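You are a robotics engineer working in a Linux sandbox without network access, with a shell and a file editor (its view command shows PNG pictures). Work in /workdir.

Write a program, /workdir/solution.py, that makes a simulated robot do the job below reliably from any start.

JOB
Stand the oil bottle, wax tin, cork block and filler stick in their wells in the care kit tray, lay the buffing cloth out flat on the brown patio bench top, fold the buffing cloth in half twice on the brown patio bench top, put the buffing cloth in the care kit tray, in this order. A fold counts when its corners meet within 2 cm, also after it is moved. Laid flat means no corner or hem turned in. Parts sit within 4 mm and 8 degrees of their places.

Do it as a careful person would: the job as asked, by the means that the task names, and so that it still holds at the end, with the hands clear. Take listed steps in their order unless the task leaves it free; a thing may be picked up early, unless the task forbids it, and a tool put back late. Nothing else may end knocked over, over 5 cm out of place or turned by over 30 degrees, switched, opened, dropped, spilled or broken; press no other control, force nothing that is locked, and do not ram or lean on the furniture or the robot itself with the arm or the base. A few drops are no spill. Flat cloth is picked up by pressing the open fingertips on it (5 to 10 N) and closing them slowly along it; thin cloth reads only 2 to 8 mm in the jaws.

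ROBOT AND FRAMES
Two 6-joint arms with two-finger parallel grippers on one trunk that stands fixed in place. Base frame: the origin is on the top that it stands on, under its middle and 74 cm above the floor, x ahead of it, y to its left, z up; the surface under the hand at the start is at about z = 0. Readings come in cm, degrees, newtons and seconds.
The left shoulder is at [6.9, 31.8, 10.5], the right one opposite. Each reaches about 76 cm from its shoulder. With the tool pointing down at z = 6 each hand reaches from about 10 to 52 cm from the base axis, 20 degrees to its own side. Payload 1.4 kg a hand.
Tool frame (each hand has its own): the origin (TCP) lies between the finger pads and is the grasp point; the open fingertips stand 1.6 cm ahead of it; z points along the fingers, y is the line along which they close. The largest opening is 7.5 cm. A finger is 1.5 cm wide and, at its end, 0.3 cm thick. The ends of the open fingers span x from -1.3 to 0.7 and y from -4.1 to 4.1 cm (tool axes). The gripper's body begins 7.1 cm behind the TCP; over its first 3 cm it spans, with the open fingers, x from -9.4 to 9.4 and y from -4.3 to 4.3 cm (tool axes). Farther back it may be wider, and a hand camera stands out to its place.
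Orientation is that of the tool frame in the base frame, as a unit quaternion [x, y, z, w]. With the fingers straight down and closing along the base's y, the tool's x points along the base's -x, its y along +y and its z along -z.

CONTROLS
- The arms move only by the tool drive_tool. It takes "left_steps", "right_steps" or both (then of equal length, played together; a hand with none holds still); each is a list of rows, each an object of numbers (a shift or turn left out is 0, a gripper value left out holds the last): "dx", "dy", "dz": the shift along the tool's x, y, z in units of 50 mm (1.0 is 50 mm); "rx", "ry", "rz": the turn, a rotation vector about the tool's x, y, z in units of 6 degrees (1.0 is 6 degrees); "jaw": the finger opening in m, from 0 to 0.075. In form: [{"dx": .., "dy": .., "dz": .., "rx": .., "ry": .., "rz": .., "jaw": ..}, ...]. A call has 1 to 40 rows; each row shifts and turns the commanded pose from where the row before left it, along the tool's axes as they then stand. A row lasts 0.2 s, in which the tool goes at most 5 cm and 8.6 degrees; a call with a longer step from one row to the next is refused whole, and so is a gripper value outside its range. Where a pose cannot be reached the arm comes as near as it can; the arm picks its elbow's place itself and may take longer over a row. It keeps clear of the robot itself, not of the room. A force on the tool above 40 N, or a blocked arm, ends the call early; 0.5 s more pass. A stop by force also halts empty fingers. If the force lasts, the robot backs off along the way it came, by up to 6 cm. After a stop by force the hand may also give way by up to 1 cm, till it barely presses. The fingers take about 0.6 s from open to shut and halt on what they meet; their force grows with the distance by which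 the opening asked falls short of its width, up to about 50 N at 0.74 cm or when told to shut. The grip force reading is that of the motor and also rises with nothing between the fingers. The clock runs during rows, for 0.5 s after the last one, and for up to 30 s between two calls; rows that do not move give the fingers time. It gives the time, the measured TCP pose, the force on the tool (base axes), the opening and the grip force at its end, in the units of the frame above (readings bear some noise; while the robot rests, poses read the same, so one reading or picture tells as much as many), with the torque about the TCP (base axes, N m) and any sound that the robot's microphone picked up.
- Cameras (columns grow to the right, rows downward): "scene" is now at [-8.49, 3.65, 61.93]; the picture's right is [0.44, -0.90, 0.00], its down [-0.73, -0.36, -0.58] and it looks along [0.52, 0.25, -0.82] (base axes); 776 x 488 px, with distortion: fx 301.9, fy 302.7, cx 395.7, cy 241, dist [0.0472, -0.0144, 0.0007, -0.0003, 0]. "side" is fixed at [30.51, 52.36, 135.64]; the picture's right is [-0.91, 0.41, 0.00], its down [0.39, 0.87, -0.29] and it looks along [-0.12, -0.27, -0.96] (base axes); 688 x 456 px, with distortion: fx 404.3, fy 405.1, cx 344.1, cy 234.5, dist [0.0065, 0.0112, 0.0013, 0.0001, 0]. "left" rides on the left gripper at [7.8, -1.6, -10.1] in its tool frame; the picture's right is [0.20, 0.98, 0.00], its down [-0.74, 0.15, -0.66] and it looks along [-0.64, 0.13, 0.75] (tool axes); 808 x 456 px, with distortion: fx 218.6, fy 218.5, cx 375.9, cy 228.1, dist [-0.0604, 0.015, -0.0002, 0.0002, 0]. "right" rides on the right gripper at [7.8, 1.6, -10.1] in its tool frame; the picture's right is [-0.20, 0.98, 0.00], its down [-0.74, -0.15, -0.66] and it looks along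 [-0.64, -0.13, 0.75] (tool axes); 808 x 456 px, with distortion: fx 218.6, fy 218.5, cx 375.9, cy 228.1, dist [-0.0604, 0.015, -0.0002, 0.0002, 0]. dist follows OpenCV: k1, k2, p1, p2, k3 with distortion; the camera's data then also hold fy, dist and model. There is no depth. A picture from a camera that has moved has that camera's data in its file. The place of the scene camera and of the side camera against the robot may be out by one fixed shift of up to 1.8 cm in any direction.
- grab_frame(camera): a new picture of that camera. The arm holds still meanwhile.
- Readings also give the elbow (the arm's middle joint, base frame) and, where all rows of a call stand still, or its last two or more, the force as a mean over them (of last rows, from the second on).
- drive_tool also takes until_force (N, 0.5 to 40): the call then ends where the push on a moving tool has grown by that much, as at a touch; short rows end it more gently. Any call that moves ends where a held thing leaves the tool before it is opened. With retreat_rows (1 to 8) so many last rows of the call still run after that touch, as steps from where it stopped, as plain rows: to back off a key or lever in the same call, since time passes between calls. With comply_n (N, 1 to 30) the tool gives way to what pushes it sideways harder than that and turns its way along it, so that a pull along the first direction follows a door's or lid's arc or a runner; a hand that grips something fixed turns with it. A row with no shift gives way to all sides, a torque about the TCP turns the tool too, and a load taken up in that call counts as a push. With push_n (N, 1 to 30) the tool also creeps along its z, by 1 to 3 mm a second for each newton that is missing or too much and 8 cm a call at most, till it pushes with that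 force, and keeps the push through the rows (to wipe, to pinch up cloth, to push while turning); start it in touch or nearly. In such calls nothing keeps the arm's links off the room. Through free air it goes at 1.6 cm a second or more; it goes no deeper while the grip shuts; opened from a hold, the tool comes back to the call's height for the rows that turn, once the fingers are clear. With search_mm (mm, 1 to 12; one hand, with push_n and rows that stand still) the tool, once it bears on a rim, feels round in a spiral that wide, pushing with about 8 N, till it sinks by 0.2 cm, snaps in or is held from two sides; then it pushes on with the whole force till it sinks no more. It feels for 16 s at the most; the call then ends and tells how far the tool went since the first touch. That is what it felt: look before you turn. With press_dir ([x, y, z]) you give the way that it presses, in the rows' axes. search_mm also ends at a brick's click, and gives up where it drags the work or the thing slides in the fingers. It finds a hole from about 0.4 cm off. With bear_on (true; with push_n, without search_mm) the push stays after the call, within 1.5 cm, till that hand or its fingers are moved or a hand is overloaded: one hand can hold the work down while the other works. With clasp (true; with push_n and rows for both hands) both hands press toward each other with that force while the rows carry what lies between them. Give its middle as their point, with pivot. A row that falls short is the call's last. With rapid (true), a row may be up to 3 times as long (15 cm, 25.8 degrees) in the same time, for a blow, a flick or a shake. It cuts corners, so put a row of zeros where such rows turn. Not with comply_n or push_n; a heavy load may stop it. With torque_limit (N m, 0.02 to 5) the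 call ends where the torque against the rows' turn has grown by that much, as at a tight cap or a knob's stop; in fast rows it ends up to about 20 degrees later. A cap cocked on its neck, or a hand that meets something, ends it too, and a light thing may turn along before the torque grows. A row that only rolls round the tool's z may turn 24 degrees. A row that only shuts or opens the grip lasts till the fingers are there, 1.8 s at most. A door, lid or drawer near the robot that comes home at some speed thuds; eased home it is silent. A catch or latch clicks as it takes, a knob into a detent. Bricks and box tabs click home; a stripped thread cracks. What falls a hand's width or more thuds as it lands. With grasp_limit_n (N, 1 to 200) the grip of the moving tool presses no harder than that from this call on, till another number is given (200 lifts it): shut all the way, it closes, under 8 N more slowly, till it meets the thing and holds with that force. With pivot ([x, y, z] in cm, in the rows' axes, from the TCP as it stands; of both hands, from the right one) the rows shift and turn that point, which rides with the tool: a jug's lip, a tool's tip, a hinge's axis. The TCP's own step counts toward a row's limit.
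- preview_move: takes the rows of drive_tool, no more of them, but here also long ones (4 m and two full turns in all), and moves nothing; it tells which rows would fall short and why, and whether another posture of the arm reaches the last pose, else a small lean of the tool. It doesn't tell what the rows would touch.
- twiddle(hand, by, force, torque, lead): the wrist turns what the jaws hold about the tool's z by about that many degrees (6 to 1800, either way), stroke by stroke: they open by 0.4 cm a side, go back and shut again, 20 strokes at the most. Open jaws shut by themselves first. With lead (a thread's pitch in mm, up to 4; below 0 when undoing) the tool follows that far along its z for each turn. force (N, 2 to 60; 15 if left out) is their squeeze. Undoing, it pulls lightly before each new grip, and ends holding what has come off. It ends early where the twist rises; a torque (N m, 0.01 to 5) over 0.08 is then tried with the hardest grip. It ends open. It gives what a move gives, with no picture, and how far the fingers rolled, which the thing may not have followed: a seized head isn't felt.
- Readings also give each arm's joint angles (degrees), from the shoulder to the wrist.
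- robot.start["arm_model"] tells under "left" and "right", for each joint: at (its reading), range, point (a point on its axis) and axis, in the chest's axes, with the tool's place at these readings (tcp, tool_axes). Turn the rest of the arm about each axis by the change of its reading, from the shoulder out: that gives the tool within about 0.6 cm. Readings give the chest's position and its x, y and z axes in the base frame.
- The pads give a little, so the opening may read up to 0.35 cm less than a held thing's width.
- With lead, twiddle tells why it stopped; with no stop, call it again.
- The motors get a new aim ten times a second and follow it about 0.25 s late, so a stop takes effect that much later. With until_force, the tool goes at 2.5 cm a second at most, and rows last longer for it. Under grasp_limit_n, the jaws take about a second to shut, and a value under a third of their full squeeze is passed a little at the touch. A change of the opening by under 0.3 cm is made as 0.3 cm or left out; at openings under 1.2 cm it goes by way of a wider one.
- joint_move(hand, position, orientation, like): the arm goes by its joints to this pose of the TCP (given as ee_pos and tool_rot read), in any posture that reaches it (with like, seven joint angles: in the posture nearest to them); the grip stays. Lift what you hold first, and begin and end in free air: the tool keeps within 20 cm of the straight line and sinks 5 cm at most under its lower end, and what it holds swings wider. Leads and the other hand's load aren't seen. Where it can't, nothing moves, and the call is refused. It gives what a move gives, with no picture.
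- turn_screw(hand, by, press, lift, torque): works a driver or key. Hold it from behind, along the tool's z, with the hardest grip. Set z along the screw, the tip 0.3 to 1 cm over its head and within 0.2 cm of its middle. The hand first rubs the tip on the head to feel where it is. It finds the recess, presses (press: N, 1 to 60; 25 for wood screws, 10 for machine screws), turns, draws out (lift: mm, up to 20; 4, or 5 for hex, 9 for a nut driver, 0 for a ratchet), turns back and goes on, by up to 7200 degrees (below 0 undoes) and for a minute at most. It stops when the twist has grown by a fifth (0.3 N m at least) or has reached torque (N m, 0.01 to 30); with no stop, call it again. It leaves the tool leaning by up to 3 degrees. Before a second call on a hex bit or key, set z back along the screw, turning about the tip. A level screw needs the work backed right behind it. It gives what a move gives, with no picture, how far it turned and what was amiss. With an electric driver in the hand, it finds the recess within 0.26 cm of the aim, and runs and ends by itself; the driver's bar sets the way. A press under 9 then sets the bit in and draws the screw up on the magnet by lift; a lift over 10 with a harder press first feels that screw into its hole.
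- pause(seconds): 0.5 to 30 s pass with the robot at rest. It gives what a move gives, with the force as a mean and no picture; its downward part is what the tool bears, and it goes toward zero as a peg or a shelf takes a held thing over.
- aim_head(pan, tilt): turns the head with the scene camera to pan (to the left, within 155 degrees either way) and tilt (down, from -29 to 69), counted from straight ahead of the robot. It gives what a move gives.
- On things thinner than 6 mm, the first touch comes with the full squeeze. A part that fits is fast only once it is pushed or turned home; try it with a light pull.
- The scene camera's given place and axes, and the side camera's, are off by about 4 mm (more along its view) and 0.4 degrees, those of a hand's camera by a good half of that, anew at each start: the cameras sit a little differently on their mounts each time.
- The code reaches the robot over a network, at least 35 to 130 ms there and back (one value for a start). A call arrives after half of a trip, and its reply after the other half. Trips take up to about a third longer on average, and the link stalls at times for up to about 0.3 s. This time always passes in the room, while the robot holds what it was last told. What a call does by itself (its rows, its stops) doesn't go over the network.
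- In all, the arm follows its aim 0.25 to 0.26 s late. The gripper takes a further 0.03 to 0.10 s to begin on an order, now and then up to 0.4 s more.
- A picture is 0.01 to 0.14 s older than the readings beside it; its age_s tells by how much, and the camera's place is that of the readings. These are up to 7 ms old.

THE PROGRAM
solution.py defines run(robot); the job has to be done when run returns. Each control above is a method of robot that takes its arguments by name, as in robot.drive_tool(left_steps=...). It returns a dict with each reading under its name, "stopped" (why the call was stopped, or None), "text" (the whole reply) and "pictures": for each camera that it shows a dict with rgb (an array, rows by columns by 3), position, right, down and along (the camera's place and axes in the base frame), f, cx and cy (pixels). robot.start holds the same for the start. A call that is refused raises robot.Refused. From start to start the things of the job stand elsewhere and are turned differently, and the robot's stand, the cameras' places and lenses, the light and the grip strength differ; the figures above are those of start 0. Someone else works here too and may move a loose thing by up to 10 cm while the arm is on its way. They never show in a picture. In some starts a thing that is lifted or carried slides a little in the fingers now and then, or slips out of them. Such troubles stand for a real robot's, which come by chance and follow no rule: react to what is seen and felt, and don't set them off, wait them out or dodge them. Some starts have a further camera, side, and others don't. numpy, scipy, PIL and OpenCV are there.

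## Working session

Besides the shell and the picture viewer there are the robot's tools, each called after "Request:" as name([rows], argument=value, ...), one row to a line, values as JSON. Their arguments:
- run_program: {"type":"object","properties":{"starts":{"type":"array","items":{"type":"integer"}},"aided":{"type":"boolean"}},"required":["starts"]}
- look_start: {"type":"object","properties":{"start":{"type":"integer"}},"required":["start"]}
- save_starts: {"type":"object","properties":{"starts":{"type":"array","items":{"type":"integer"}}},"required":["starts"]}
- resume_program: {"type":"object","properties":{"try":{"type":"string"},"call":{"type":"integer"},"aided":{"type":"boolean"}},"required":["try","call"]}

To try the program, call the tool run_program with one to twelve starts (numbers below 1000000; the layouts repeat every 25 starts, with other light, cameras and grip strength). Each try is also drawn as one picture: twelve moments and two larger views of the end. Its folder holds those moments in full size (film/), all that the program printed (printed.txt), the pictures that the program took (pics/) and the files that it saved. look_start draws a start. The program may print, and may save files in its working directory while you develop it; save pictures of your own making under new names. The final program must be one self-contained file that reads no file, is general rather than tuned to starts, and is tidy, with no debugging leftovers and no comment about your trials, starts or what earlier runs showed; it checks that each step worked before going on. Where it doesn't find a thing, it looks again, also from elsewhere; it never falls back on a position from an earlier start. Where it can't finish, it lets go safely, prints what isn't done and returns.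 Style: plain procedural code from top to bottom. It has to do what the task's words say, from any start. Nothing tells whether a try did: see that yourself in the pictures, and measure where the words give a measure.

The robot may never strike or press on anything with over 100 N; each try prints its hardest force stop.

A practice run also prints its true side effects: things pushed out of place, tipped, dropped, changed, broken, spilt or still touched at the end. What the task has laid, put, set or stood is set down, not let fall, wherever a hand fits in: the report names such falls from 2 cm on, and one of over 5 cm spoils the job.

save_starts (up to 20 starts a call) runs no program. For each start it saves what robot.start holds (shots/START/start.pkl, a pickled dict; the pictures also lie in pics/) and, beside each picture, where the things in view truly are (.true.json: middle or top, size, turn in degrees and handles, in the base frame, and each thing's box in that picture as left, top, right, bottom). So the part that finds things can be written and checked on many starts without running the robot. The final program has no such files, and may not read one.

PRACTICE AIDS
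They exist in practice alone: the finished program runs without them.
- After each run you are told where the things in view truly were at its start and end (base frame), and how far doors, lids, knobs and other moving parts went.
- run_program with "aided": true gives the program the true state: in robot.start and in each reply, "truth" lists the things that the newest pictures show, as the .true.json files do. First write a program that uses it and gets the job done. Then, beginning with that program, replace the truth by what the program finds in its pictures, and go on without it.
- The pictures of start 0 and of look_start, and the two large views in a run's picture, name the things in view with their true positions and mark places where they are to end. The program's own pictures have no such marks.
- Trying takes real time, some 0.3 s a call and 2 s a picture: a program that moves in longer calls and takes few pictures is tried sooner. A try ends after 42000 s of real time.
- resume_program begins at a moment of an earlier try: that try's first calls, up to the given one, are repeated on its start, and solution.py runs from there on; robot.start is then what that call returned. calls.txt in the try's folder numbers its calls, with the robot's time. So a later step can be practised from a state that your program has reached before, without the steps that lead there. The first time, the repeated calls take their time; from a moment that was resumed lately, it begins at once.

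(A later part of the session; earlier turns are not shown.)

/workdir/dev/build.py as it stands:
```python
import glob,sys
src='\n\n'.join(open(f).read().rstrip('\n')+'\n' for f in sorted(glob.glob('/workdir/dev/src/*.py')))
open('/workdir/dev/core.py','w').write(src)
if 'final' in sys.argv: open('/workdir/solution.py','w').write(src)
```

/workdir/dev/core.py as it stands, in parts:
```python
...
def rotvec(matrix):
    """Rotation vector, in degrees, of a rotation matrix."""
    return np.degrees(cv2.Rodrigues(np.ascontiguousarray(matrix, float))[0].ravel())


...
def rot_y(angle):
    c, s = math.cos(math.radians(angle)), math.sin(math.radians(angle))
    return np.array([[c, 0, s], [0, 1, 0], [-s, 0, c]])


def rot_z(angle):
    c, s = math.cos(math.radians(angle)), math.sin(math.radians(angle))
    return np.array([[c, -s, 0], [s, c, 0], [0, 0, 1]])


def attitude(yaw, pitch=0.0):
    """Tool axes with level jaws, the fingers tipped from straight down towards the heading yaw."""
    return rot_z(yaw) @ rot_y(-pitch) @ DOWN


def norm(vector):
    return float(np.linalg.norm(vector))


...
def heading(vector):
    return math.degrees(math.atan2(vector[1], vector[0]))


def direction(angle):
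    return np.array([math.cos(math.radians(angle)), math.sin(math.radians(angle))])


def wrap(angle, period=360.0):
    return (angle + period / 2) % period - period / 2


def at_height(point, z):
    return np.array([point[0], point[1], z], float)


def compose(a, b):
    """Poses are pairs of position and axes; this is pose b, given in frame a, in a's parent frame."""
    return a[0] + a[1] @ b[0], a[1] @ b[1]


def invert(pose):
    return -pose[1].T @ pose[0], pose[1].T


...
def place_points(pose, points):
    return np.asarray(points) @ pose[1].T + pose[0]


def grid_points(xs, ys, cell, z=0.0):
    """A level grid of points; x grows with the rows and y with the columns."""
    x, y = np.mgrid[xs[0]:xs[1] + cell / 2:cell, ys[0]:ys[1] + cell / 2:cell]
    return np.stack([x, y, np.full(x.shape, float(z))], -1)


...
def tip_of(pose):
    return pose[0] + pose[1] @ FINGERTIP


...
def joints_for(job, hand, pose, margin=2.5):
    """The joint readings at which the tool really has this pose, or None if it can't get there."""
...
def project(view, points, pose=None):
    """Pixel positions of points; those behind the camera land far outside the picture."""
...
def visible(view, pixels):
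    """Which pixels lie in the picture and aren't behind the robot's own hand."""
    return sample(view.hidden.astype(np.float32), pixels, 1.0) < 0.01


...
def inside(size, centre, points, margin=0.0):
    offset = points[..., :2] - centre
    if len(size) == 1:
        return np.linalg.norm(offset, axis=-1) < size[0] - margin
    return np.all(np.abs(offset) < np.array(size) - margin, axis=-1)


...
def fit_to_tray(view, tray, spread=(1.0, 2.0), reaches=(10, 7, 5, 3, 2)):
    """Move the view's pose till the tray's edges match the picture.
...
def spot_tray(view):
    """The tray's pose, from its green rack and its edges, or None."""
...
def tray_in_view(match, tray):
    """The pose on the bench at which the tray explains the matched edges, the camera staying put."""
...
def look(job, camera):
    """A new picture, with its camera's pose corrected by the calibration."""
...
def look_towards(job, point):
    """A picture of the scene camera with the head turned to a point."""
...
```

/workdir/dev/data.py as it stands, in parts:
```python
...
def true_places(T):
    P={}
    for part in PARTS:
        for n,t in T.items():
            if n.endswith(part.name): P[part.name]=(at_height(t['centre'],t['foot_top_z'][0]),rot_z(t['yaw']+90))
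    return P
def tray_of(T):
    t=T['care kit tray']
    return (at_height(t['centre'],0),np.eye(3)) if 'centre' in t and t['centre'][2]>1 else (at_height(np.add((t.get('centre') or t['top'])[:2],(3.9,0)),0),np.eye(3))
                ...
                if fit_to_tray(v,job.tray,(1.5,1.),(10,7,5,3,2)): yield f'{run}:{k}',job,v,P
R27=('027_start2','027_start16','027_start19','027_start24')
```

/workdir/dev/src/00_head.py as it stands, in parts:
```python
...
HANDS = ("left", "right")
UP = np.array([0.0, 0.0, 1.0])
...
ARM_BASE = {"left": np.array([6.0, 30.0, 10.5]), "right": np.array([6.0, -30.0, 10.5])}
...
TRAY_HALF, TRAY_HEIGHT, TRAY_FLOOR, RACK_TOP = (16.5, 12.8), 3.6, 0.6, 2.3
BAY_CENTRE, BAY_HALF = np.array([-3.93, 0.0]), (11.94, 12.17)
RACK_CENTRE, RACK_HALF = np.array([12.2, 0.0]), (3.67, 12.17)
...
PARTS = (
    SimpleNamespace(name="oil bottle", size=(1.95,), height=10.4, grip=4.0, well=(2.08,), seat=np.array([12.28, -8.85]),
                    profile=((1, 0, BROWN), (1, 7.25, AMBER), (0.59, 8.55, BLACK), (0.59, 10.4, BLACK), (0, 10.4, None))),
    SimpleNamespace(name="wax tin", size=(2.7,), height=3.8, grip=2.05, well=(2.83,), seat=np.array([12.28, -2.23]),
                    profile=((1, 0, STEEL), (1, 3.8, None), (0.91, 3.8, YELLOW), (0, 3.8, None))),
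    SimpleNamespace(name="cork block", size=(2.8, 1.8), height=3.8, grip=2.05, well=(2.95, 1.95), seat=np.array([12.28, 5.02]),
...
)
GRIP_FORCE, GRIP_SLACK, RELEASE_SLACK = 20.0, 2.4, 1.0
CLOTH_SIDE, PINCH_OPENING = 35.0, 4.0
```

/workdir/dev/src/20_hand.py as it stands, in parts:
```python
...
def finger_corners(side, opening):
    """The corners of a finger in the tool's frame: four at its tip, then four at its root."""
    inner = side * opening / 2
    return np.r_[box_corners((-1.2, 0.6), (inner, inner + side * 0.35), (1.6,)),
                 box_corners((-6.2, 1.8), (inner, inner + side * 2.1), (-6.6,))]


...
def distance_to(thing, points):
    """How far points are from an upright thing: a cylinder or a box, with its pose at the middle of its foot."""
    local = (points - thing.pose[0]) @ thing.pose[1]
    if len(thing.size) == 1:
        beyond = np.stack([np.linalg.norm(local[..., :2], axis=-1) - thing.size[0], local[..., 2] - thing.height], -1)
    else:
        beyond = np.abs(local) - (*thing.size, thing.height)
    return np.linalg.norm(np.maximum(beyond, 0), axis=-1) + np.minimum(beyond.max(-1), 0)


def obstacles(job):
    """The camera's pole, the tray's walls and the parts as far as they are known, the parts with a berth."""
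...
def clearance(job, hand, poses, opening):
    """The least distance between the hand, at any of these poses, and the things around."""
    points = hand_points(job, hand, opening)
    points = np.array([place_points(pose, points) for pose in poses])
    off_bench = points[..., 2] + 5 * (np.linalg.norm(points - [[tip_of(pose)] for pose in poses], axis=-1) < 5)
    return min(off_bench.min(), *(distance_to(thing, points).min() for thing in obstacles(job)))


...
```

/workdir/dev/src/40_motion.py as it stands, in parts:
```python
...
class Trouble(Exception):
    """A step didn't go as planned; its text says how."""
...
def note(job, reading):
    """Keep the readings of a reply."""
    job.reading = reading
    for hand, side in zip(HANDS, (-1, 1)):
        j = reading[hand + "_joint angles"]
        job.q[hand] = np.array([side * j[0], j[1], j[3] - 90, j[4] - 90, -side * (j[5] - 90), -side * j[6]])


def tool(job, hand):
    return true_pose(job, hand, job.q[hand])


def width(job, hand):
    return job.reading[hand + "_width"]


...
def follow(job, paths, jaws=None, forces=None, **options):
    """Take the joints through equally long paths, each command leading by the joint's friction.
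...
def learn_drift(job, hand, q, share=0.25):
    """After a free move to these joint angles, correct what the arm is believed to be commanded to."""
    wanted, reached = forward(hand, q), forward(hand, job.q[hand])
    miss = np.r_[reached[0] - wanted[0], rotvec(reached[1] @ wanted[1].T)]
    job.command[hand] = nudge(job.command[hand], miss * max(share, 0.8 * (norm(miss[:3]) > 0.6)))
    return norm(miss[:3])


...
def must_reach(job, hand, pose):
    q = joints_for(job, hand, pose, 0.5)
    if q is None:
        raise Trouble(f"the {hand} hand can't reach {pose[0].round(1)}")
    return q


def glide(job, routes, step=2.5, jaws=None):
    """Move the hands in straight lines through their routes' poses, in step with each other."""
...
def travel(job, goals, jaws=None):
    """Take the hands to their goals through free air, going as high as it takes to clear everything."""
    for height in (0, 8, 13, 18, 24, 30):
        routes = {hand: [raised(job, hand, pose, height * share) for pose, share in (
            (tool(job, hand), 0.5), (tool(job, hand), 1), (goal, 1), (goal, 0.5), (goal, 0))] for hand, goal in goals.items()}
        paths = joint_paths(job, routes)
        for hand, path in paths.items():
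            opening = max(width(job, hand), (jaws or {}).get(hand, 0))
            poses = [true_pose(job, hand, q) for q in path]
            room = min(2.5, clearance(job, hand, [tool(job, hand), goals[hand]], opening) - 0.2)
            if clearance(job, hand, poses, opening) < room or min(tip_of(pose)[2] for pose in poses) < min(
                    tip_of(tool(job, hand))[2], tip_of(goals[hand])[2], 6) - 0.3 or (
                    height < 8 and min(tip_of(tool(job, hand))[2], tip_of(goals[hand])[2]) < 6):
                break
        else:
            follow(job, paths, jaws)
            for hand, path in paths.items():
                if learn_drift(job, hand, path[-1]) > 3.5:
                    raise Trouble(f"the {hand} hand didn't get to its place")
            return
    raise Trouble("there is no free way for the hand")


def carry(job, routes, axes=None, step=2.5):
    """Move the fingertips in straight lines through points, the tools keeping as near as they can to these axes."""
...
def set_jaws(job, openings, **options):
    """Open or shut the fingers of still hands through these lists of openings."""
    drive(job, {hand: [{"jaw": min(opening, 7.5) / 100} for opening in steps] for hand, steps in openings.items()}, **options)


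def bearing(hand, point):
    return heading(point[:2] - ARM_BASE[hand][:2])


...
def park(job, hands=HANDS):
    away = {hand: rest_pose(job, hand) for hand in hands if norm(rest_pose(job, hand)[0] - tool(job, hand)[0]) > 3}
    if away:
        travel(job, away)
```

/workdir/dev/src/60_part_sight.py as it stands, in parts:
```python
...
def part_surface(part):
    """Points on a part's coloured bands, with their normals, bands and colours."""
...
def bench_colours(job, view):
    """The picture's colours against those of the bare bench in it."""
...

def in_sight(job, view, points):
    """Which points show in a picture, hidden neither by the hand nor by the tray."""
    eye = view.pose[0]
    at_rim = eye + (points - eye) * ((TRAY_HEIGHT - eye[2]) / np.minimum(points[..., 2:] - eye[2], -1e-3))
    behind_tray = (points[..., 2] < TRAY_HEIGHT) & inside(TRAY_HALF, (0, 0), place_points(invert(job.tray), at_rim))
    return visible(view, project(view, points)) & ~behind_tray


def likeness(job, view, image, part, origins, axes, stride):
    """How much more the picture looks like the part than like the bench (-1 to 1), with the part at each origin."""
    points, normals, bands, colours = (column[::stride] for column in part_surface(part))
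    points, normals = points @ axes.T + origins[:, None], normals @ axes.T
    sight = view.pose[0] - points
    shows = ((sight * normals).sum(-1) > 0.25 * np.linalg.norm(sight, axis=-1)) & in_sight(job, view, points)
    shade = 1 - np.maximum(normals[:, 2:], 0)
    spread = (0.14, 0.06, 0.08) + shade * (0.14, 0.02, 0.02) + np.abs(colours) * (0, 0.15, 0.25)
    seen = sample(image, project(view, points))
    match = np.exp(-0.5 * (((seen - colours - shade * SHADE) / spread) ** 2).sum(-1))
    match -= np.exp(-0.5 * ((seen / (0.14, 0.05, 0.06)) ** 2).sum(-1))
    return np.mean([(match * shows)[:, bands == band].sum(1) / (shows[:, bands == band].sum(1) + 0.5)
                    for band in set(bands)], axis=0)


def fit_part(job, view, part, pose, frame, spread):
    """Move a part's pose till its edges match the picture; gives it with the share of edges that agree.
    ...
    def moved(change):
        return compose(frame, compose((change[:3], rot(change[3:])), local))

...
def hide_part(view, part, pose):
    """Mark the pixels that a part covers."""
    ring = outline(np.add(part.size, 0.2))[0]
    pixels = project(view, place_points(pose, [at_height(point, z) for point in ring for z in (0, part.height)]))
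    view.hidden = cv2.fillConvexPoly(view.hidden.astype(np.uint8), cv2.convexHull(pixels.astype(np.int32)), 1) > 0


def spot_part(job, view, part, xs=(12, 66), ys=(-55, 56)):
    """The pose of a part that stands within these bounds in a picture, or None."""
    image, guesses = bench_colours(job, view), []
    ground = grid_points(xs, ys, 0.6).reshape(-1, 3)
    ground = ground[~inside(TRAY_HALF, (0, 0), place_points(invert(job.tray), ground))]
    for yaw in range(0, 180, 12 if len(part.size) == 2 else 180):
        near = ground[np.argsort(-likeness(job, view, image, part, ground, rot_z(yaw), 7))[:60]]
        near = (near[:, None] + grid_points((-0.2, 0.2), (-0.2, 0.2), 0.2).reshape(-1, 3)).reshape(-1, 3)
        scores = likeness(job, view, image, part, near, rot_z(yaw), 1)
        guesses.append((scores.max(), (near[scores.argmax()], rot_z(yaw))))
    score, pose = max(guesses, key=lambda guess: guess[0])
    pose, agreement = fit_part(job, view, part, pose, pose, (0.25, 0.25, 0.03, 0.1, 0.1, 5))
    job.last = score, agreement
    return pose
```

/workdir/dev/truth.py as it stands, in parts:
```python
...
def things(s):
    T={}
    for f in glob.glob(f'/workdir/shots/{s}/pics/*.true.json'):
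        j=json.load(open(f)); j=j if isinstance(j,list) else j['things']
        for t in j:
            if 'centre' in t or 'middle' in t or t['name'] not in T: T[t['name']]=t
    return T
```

View /workdir/dev/m1.png

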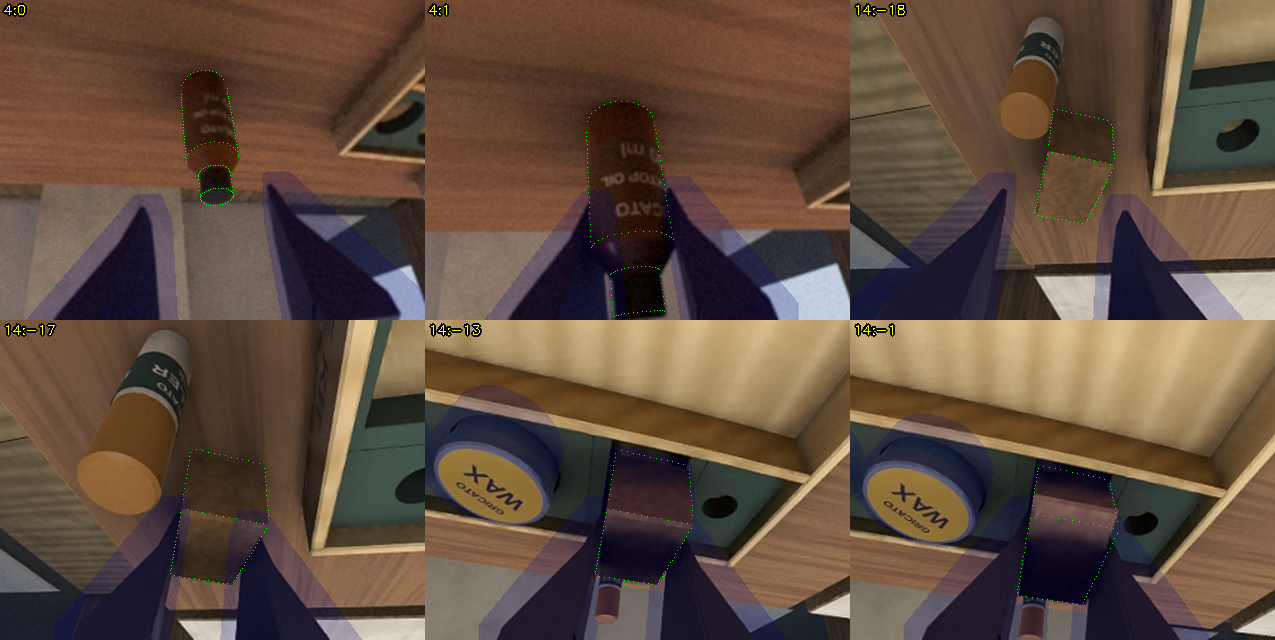

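```bash
cd /workdir
python3 - <<'E'
p='dev/src/60_part_sight.py'; s=open(p).read()
i=s.index('def in_sight'); j=s.index('def likeness')
s=s[:i]+'''def ground_level(job, points):
    """The height of what lies under points: the bench, the tray's floor, its rack or its walls."""
    local = place_points(invert(job.tray), points)
    return np.select([inside(BAY_HALF, BAY_CENTRE, local), inside(RACK_HALF, RACK_CENTRE, local), inside(TRAY_HALF, (0, 0), local)],
                     [TRAY_FLOOR, RACK_TOP, TRAY_HEIGHT], 0.0)


def in_sight(job, view, points):
    """Which points show in a picture, hidden neither by the hand nor by the tray."""
    eye, level = view.pose[0], ground_level(job, points)
    at_rim = eye + (points - eye) * ((TRAY_HEIGHT - eye[2]) / np.minimum(points[..., 2:] - eye[2], -1e-3))
    clear = (points[..., 2] > TRAY_HEIGHT) | ((ground_level(job, at_rim) == level) & ((points[..., 2] > level) | (level < 1)))
    return visible(view, project(view, points)) & clear


'''+s[j:]
i=s.index('def spot_part')
s=s[:i]+'''def lying_pose(part, middle, yaw):
    """The pose of a round part that lies over this point of the ground, its top towards a heading."""
    axes = rot_z(yaw) @ rot_y(90)
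    return middle + part.size[0] * UP - axes[:, 2] * part.height / 2, axes


def spot_part(job, view, part, lying=False):
    """The pose of a part anywhere in a picture, standing or lying, or None."""
    image, guesses = bench_colours(job, view), []
    ground = grid_points((8, 66), (-56, 56), 0.6).reshape(-1, 3)
    ground[:, 2] = ground_level(job, ground)
    ground = ground[ground[:, 2] < TRAY_HEIGHT]
    for other in PARTS:
        if other is not part and other.name in job.places and is_seated(job, other):
            ground = ground[np.linalg.norm(ground - job.places[other.name][0], axis=1) > 3.5]
    for yaw in range(0, 360, 15) if lying else range(0, 180, 12 if len(part.size) == 2 else 180):
        offset, axes = lying_pose(part, np.zeros(3), yaw) if lying else (0, rot_z(yaw))
        near = ground[np.argsort(-likeness(job, view, image, part, ground + offset, axes, 7))[:60]] + offset
        near = (near[:, None] + grid_points((-0.2, 0.2), (-0.2, 0.2), 0.2).reshape(-1, 3)).reshape(-1, 3)
        scores = likeness(job, view, image, part, near, axes, 1)
        guesses += [(scores[k], (near[k], axes)) for k in np.argsort(-scores)[:200]]
    guesses.sort(key=lambda guess: -guess[0])
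    fits = []
    while guesses and len(fits) < 3:
        score, pose = guesses[0]
        middle = place_points(pose, UP * part.height / 2)
        pose, agreement = fit_part(job, view, part, pose, (middle, np.eye(3)), (0.25, 0.25, 0.05, 0.3, 0.3, 5))
        fits.append((score + agreement, pose))
        guesses = [guess for guess in guesses if norm(guess[1][0] - pose[0]) > 2]
    score, pose = max(fits, key=lambda fit: fit[0])
    job.last = score
    return pose if score > 1.0 else None
'''
open(p,'w').write(s)

p='dev/src/20_hand.py'; s=open(p).read()
s=s.replace('''    points = np.array([place_points(pose, points) for pose in poses])
    off_bench = points[..., 2] + 5 * (np.linalg.norm(points - [[tip_of(pose)] for pose in poses], axis=-1) < 5)
    return min(off_bench.min(), ''','''    may_touch = (points[:, 2] > -3) & (np.arange(len(points)) >= len(job.load[hand]))
    points = np.array([place_points(pose, points) for pose in poses])
    return min(points[:, ~may_touch, 2].min(), ''')
s=s.replace("beyond = np.stack([np.linalg.norm(local[..., :2], axis=-1) - thing.size[0], local[..., 2] - thing.height], -1)",
 "beyond = np.stack([np.linalg.norm(local[..., :2], axis=-1) - thing.size[0],\n                           np.abs(local[..., 2] - thing.height / 2) - thing.height / 2], -1)")
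s=s.replace("How far points are from an upright thing: a cylinder","How far points are from a thing: a cylinder")
open(p,'w').write(s)

p='dev/src/40_motion.py'; s=open(p).read()
s=s.replace("for height in (0, 8, 13, 18, 24, 30):","for height in (0, 8, 10.5, 13, 16, 20, 25, 30):")
s=s.replace("room = min(2.5, clearance","room = min(0.9 if len(job.load[hand]) else 2.5, clearance")
open(p,'w').write(s)
p='dev/src/00_head.py'; s=open(p).read()
s=s.replace("RELEASE_SLACK = 20.0,","RELEASE_SLACK = 40.0,")
open(p,'w').write(s)
E
cat > dev/src/62_parts.py <<'E'
# --------------------------------------------------------------------------- planning how to move a part


def seat_pose(job, part):
    return compose(job.tray, (at_height(part.seat, TRAY_FLOOR), np.eye(3)))


def is_seated(job, part):
    place = job.places[part.name]
    return norm(place[0] - seat_pose(job, part)[0]) < 0.6 and place[1][2, 2] > math.cos(math.radians(7))


def above(pose, height):
    return pose[0] + height * UP, pose[1]


def backed_off(pose, distance):
    return pose[0] - distance * pose[1][:, 2], pose[1]


def grip_pose(part, place, spin, pitch):
    """The tool's pose with the middle of the pads on a part's axis; spin and pitch are in the part's own frame."""
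    axes = attitude(spin, pitch)
    pad, lowest = axes @ (-0.3, 0, max(0.7, 2.05 - part.size[-1])), (finger_corners(1, 0) @ axes.T)[:, 2].min()
    return compose(place, (np.array([-pad[0], -pad[1], part.grip - lowest]), axes))


def way_out(part, pitch):
    """How far the open hand has to back off from a grip to be clear of the part."""
    cosine, sine = np.abs(direction(pitch))
    return (part.height - part.grip) * cosine + part.size[0] * sine + 2.0


def best_grip(job, hand, part, place, side, pitch, slack):
    """The cost and spin of the roomiest grip on a part at a place, of those that the arm can take and lift.

    side tells across which of a block's sides the jaws close, slack how much wider than the part they open.
    """
    askew = (0, 12, -12) if slack > RELEASE_SLACK else (0,)
    spins = [(spin, 0) for spin in range(0, 360, 12)] if len(part.size) == 1 else [
        (90 * side + turn + off, abs(off) / 2) for turn in (0, 180) for off in askew]
    opening, options = min(7.5, 2 * part.size[-1 - side] + slack), []
    for spin, cost in spins:
        pose = grip_pose(part, place, spin, pitch)
        poses = [pose, above(pose, 4.5), *(backed_off(pose, share * way_out(part, pitch)) for share in (0.5, 1))]
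        lowest = min(place_points(pose, finger_corners(way, opening))[:, 2].min() for way in (1, -1))
        if lowest > ground_level(job, pose[0]) % TRAY_HEIGHT - 0.25 and all(joints_for(job, hand, pose, 5) is not None for pose in poses):
            room = clearance(job, hand, poses, opening)
            if room > 0.05:
                tilt, roll = math.degrees(math.acos(min(1.0, -pose[1][2, 2]))), joints_for(job, hand, pose)[5]
                options.append((cost + 4 / min(room + 0.6, 3) + (roll / 70) ** 2 + (tilt / 23) ** 2, spin))
    return min(options, default=(math.inf, None))


def plan_move(job, part, place, goals):
    """The easiest way for one hand to take a part from its place to one of these poses, or None."""
    plans = []
    pitches = range(-20, 45, 4) if place[1][2, 2] > 0.7 else [way * pitch for way in (1, -1) for pitch in range(42, 133, 6)]
    for hand, side, pitch in itertools.product(HANDS, range(len(part.size)), pitches):
        cost, spin = best_grip(job, hand, part, place, side, pitch, min(GRIP_SLACK, 2 * part.size[-1]))
        for goal in goals if spin is not None else ():
            goal_cost, goal_spin = best_grip(job, hand, part, goal, side, pitch, RELEASE_SLACK)
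            if goal_spin is not None:
                plans.append(SimpleNamespace(
                    cost=cost + goal_cost + side, hand=hand, span=2 * part.size[-1 - side], place=place, spin=spin, pitch=pitch,
                    goal=goal, goal_axes=grip_pose(part, goal, goal_spin, pitch)[1], way_out=way_out(part, pitch)))
    return min(plans, key=lambda plan: plan.cost, default=None)


def free_spots(job):
    """Points of the bench with much room round them, near enough for both arms."""
    spots = grid_points((24, 38), (-21, 0), 3).reshape(-1, 3)
    room = np.min([distance_to(thing, spots) for thing in obstacles(job)], axis=0)
    return spots[np.argsort(np.linalg.norm(spots - ARM_BASE["left"], axis=1) - 4 * np.minimum(room, 9))[:2]]


def plan_part(job, part, place):
    """The next move for a part: into its well if that is easy, else to a handier place on the bench."""
    direct = plan_move(job, part, place, [seat_pose(job, part)]) if place[1][2, 2] > 0.7 else None
    if direct and direct.cost < 11.5:
        return direct
    spots = free_spots(job)
    return (plan_move(job, part, place, [(spot, rot_z(bearing("left", spot))) for spot in spots]) or direct
            or plan_move(job, part, place, [lying_pose(part, spots[0], yaw) for yaw in (30, 210)]))
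E
cat > dev/src/64_stand.py <<'E'
# --------------------------------------------------------------------------- standing the parts in their wells


def come_to(job, hand, pose, step=1.5):
    """Go straight to a pose nearby, let the arm settle and learn how far it falls short."""
    glide(job, {hand: [pose]}, step)
    note(job, job.robot.pause(seconds=0.5))
    learn_drift(job, hand, must_reach(job, hand, pose), 0.5)


def refit(job, view, part, place, shift, tilt, turn):
    """A part's pose and its agreement with a picture, searched about a place on the ground."""
    middle = place_points(place, UP * part.height / 2)
    return fit_part(job, view, part, place, (middle, np.eye(3)), (shift, shift, 0.1 + shift / 6, tilt, tilt, turn))


def pick(job, part, plan):
    """Look at the part from just above it, grip it and lift it; gives its pose in the tool's frame."""
    hand, opening = plan.hand, min(7.5, plan.span + min(GRIP_SLACK, 2 * part.size[-1]))
    hover = backed_off(grip_pose(part, plan.place, plan.spin, plan.pitch), plan.way_out)
    travel(job, {hand: backed_off(hover, 1)}, {hand: opening})
    come_to(job, hand, hover)
    view = look(job, hand)
    place, agreement = max((refit(job, view, part, plan.place, shift, 0.5, 3) for shift in (0.3, 0.7)), key=lambda fit: fit[1])
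    job.trace("hover", round(agreement, 2), place[0] - plan.place[0])
    if agreement < 0.45:
        raise Trouble(f"the {part.name} isn't where it was")
    pose = grip_pose(part, place, plan.spin, plan.pitch)
    come_to(job, hand, backed_off(pose, 2.0))
    come_to(job, hand, pose)
    set_jaws(job, {hand: [plan.span + 0.6, plan.span + 0.6, 0]}, grasp_limit_n=GRIP_FORCE)
    if abs(width(job, hand) - plan.span) > 0.7:
        raise Trouble(f"the fingers missed the {part.name}")
    squared = compose(place, (np.zeros(3), rot_z(wrap(plan.spin, 90) * (len(part.size) == 2))))
    grip = compose(invert(tool(job, hand)), refit(job, look(job, hand), part, squared, 0.2, 0.7, 3)[0])
    del job.places[part.name]
    job.load[hand] = place_points(grip, part_surface(part)[0])
    glide(job, {hand: [above(tool(job, hand), 4.5)]}, 1.5)
    return grip


def see_held(job, view, hand, part, grip):
    """The pose of a held part in the tool's frame: near to what it was, unless it has clearly slid or swung."""
    frame = tool(job, hand)
    pads = backed_off(frame, -0.5)
    fits = [(*fit_part(job, view, part, compose(frame, grip), pads, spread), doubt) for spread, doubt in (
        ((0.06, 0.05, 0.06, 0.3, 0.3, 0.3), 0), ((0.4, 0.05, 0.4, 0.3, 2, 0.3), 0.18), ((0.15, 0.05, 0.15, 0.3, 12, 0.3), 0.18))]
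    pose, agreement, _ = max(fits, key=lambda fit: fit[1] - fit[2])
    job.trace("held", np.array([fit[1] for fit in fits]), place_points(invert(frame), pose[0]) - grip[0], rotvec(frame[1].T @ pose[1] @ grip[1].T))
    if agreement < 0.35:
        raise Trouble(f"the {part.name} doesn't show between the fingers")
    hide_part(view, part, pose)
    return compose(invert(frame), pose)


def see_seat(job, view, part):
    """Where a part's seat is by a hand's picture, in that arm's own reckoning."""
    for other in PARTS:
        if other.name in job.places:
            hide_part(view, other, job.places[other.name])
    believed = view.pose
    match = fit_to_tray(view, job.tray, (0.5, 0.7))
    fitted, view.pose = view.pose, believed
    if not match:
        raise Trouble("the tray isn't where it was")
    return compose(believed, compose(invert(fitted), seat_pose(job, part)))


def release(job, plan):
    """Open the fingers a little and back off from the part that they held."""
    hand, pose = plan.hand, tool(job, plan.hand)
    set_jaws(job, {hand: [plan.span + RELEASE_SLACK] * 3})
    job.load[hand] = np.zeros((0, 3))
    glide(job, {hand: [backed_off(pose, plan.way_out)]}, 1.0)


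def tool_over(part, goal, grip, axes):
    """The tool's pose that puts a part, held with this grip, at a goal, with the tool as near to these axes as can be."""
    turn = heading(goal[1].T @ axes[:, 1]) - heading(grip[1][1])
    turn = turn if len(part.size) == 1 else 180 * round(turn / 180)
    return compose((goal[0], goal[1] @ rot_z(turn)), invert(grip))


def set_down(job, part, plan, grip):
    """Put a held part down on the bench."""
    hand = plan.hand
    travel(job, {hand: above(tool_over(part, plan.goal, grip, plan.goal_axes), 4.5)})
    pose = tool_over(part, plan.goal, see_held(job, look(job, hand), hand, part, grip), plan.goal_axes)
    come_to(job, hand, above(pose, 1.5))
    glide(job, {hand: [above(pose, -0.6)]}, 0.8)
    release(job, plan)
    job.places[part.name] = plan.goal


def lower(job, hand, pose):
    """Go down to a pose, circling a little if something bears the hand; tells whether it got there."""
    glide(job, {hand: [above(pose, -0.3)]}, 0.6)
    for radius in (0.2, 0.4, None):
        job.trace("down", tool(job, hand)[0] - pose[0])
        if (tool(job, hand)[0] - pose[0])[2] < 0.3 or not radius:
            return (tool(job, hand)[0] - pose[0])[2] < 0.45
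        ring = [at_height(radius * direction(angle), -0.4) for angle in range(0, 360, 45)] + [-0.4 * UP]
        follow(job, {hand: [must_reach(job, hand, (pose[0] + offset, pose[1])) for offset in ring]})


def insert(job, part, plan, grip):
    """Bring a held part over its well, line the two up by the hand's camera and lower it in."""
    hand, lip = plan.hand, RACK_TOP - TRAY_FLOOR
    travel(job, {hand: above(tool_over(part, plan.goal, grip, plan.goal_axes), 4.2)})
    for _ in range(4):
        for height in (lip + 1.3, lip + 0.6, lip + 0.4, None):
            view = look(job, hand)
            grip = see_held(job, view, hand, part, grip)
            seat = see_seat(job, view, part)
            pose = tool_over(part, seat, grip, plan.goal_axes)
            off = place_points(invert(seat), compose(tool(job, hand), grip)[0])
            job.trace("off", off, rotvec(seat[1].T @ tool(job, hand)[1] @ grip[1]))
            if height is None or (norm(off[:2]) < 0.16 and off[2] < lip + 1.0):
                break
            come_to(job, hand, above(pose, height))
        if lower(job, hand, above(pose, lip - 0.9)) and lower(job, hand, pose):
            release(job, plan)
            job.places[part.name] = seat_pose(job, part)
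            return
        come_to(job, hand, above(pose, lip + 2.0))
    raise Trouble(f"the {part.name} doesn't go into its well")


def follow_tray(job, view):
    """Keep track of the tray, should it have been moved."""
    for part in PARTS:
        if part.name in job.places:
            hide_part(view, part, job.places[part.name])
    seen_from = view.pose
    match = fit_to_tray(view, job.tray, (0.5, 0.5), (6, 4, 3, 2))
    view.pose = seen_from
    tray = tray_in_view(match, job.tray) if match else spot_tray(view)
    view.hidden[:] = False
    if not tray:
        raise Trouble("the tray isn't in sight")
    job.trace("tray", tray[0] - job.tray[0])
    for part in PARTS:
        if part.name in job.places and is_seated(job, part):
            job.places[part.name] = compose(tray, compose(invert(job.tray), job.places[part.name]))
    job.tray = tray


def find_part(job, view, part):
    """A part's pose in a picture: where it was last known if it still is there, else anywhere; or None."""
    if part.name in job.places:
        place, agreement = refit(job, view, part, job.places[part.name], 0.15, 0.5, 2)
        score = likeness(job, view, bench_colours(job, view), part, place[0][None], place[1], 1)[0]
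        job.trace("known", part.name, round(agreement, 2), round(score, 2))
        if agreement + score > 1.0:
            return place
    return spot_part(job, view, part) or (spot_part(job, view, part, lying=True) if len(part.size) == 1 else None)


def survey(job, needed):
    """Look where the tray and the parts are now; if the needed one doesn't show, look from elsewhere."""
    park(job)
    view = look_towards(job, (42, 10))
    follow_tray(job, view)
    places = {part.name: find_part(job, view, part) for part in PARTS}
    for target in ((35, -25), (35, 35)):
        places[needed.name] = places[needed.name] or find_part(job, look_towards(job, target), needed)
    job.places = {name: place for name, place in places.items() if place}
    if needed.name not in job.places:
        raise Trouble(f"the {needed.name} isn't in sight")


def let_go_safely(job, plan):
    """After a mishap, put down what the hand still holds on a free spot, and get the hand clear."""
    hand = plan.hand
    if len(job.load[hand]) and width(job, hand) > 1:
        carry(job, {hand: [tip_of(tool(job, hand)) + 4 * UP]})
        spot = free_spots(job)[0]
        turn = rot_z(bearing(hand, spot) - bearing(hand, tool(job, hand)[0]))
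        load = job.load[hand] @ (turn @ tool(job, hand)[1]).T
        pose = spot - at_height(load.mean(0), load[:, 2].min() - 0.4), turn @ tool(job, hand)[1]
        travel(job, {hand: above(pose, 4.5)})
        glide(job, {hand: [above(pose, -0.5)]}, 0.8)
    job.load[hand] = np.zeros((0, 3))
    set_jaws(job, {hand: [max(width(job, hand), min(7.5, plan.span + RELEASE_SLACK))] * 3})
    carry(job, {hand: [tip_of(backed_off(tool(job, hand), plan.way_out))]}, step=1.5)


def stand_in_well(job, part):
    for _ in range(8):
        survey(job, part)
        if is_seated(job, part):
            return
        place = job.places.pop(part.name)
        plan = plan_part(job, part, place)
        job.places[part.name] = place
        if not plan:
            raise Trouble(f"the {part.name} is out of reach")
        direct = norm(plan.goal[0] - seat_pose(job, part)[0]) < 1
        job.trace("plan", part.name, direct, plan.hand, round(plan.cost, 1), plan.pitch, plan.spin, plan.span, place[0], place[1][:, 2])
        try:
            (insert if direct else set_down)(job, part, plan, pick(job, part, plan))
        except Trouble as trouble:
            job.trace("TROUBLE", trouble)
            let_go_safely(job, plan)
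    raise Trouble(f"the {part.name} doesn't get into its well")
E
python3 dev/build.py; cat > dev/t27.py <<'E'
from data import *
job,V=load('027_start2'); job.load=dict.fromkeys(HANDS,np.zeros((0,3)))
f=lambda p:f'{p.hand[0]} c{p.cost:.1f} p{p.pitch} '+('W' if p.goal[0][2]>.5 and p.goal[1][2,2]>.9 else 'U' if p.goal[1][2,2]>.9 else 'L') if p else 'NONE'
def chain_(part,place):
    out=[]
    for k in range(4):
        p=plan_part(job,part,place); out.append(f(p))
        if not p or out[-1][-1]=='W': break
        place=p.goal
    return ' > '.join(out)
for s in range(25):
    T=things(s); job.tray=tray_of(T); job.places=true_places(T); t=time.time()
    for part in PARTS:
        c=chain_(part,job.places.pop(part.name)); job.places[part.name]=seat_pose(job,part)
        if '>' in c or 'NONE' in c: print(s,part.name,c)
rng=np.random.default_rng(0); job.tray=(np.array([32.5,17,0]),np.eye(3)); job.places={}
for part in (PARTS[0],PARTS[3]):
  for m in [(56,-3,0),(56,20,0),(55,35,0),(45,-8,0),(30,17,.6)]:
    print(part.name,m,[chain_(part,lying_pose(part,np.array(m,float),y)).replace(' ','') for y in (0,70,140,210,280)])
E
cd dev; time python3 t27.py
```

```text
0 cork block l c10.4 p28 U > l c3.8 p0 W
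2 cork block l c6.9 p20 U > l c3.8 p0 W
5 cork block r c6.6 p28 U > l c3.8 p0 W
6 cork block r c3.3 p0 U > l c3.9 p4 W
8 cork block l c11.7 p24 U > l c3.9 p4 W
9 cork block r c3.6 p4 U > l c3.8 p0 W
10 cork block l c9.2 p28 U > l c3.8 p0 W
11 cork block l c8.4 p20 U > l c3.9 p4 W
12 cork block l c5.8 p12 U > l c3.9 p4 W
15 cork block r c5.4 p20 U > l c3.8 p0 W
19 cork block l c12.5 p20 U > l c3.8 p0 W
21 cork block l c6.9 p20 U > l c3.8 p0 W
23 cork block r c10.1 p40 U > l c3.8 p0 W
24 cork block l c6.3 p16 U > l c3.8 p0 W
oil bottle (56, -3, 0) ['rc6.6p120L>lc15.3p-60U>lc3.8p12W', 'rc6.7p120L>lc15.3p-60U>lc3.8p12W', 'rc14.5p-60U>lc3.8p12W', 'rc11.4p-48U>lc3.8p12W', 'rc12.9p-54U>lc3.8p12W']
oil bottle (56, 20, 0) ['lc6.3p114L>rc11.6p-48U>lc3.8p12W', 'lc5.5p90L>rc11.6p-48U>lc3.8p12W', 'lc13.8p-60U>lc3.8p12W', 'lc12.9p-54U>lc3.8p12W', 'lc5.0p90L>rc11.6p-48U>lc3.8p12W']
oil bottle (55, 35, 0) ['lc5.5p108L>rc11.6p-48U>lc3.8p12W', 'lc4.9p90L>rc11.6p-48U>lc3.8p12W', 'lc12.3p-48U>lc3.8p12W', 'lc13.5p-54U>lc3.8p12W', 'lc15.9p-60U>lc3.8p12W']
oil bottle (45, -8, 0) ['rc3.0p96L>lc15.3p-60U>lc3.8p12W', 'lc15.0p-66U>lc3.8p12W', 'lc11.9p-48U>lc3.8p12W', 'rc11.4p-48U>lc3.8p12W', 'rc12.3p54U>lc3.8p12W']
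oil bottle (30, 17, 0.6) ['lc4.0p90L>rc11.6p-48U>lc3.8p12W', 'lc14.0p60U>lc3.8p12W', 'lc12.6p-54U>lc3.8p12W', 'rc12.7p-54U>lc3.8p12W', 'rc12.9p-60U>lc3.8p12W']
filler stick (56, -3, 0) ['rc10.8p132L>lc15.6p-66U>lc3.4p4W', 'NONE', 'lc14.7p-60U>lc3.4p4W', 'rc11.1p-54U>lc3.4p4W', 'rc15.7p-72U>lc3.4p4W']
filler stick (56, 20, 0) ['lc9.3p120L>rc11.3p-54U>lc3.4p4W', 'lc17.1p-72U>lc3.4p4W', 'lc14.6p-60U>lc3.4p4W', 'lc14.5p-54U>lc3.4p4W', 'lc5.0p96L>rc11.3p-54U>lc3.4p4W']
filler stick (55, 35, 0) ['lc6.2p114L>rc11.3p-54U>lc3.4p4W', 'lc4.8p90L>rc11.3p-54U>lc3.4p4W', 'lc12.3p-54U>lc3.4p4W', 'lc14.2p-66U>lc3.4p4W', 'lc17.1p-72U>lc3.4p4W']
filler stick (45, -8, 0) ['rc3.0p96L>lc15.6p-66U>lc3.4p4W', 'lc15.8p-72U>lc3.4p4W', 'lc12.4p-54U>lc3.4p4W', 'rc11.1p-54U>lc3.4p4W', 'rc12.3p54U>lc3.4p4W']
filler stick (30, 17, 0.6) ['lc3.9p90L>rc11.3p-54U>lc3.4p4W', 'lc14.8p-60U>lc3.4p4W', 'lc13.5p-66U>lc3.4p4W', 'rc13.2p-60U>lc3.4p4W', 'rc12.1p-54U>lc3.4p4W']
real	1m56.914s
user	1m56.530s
sys	0m0.126s
```

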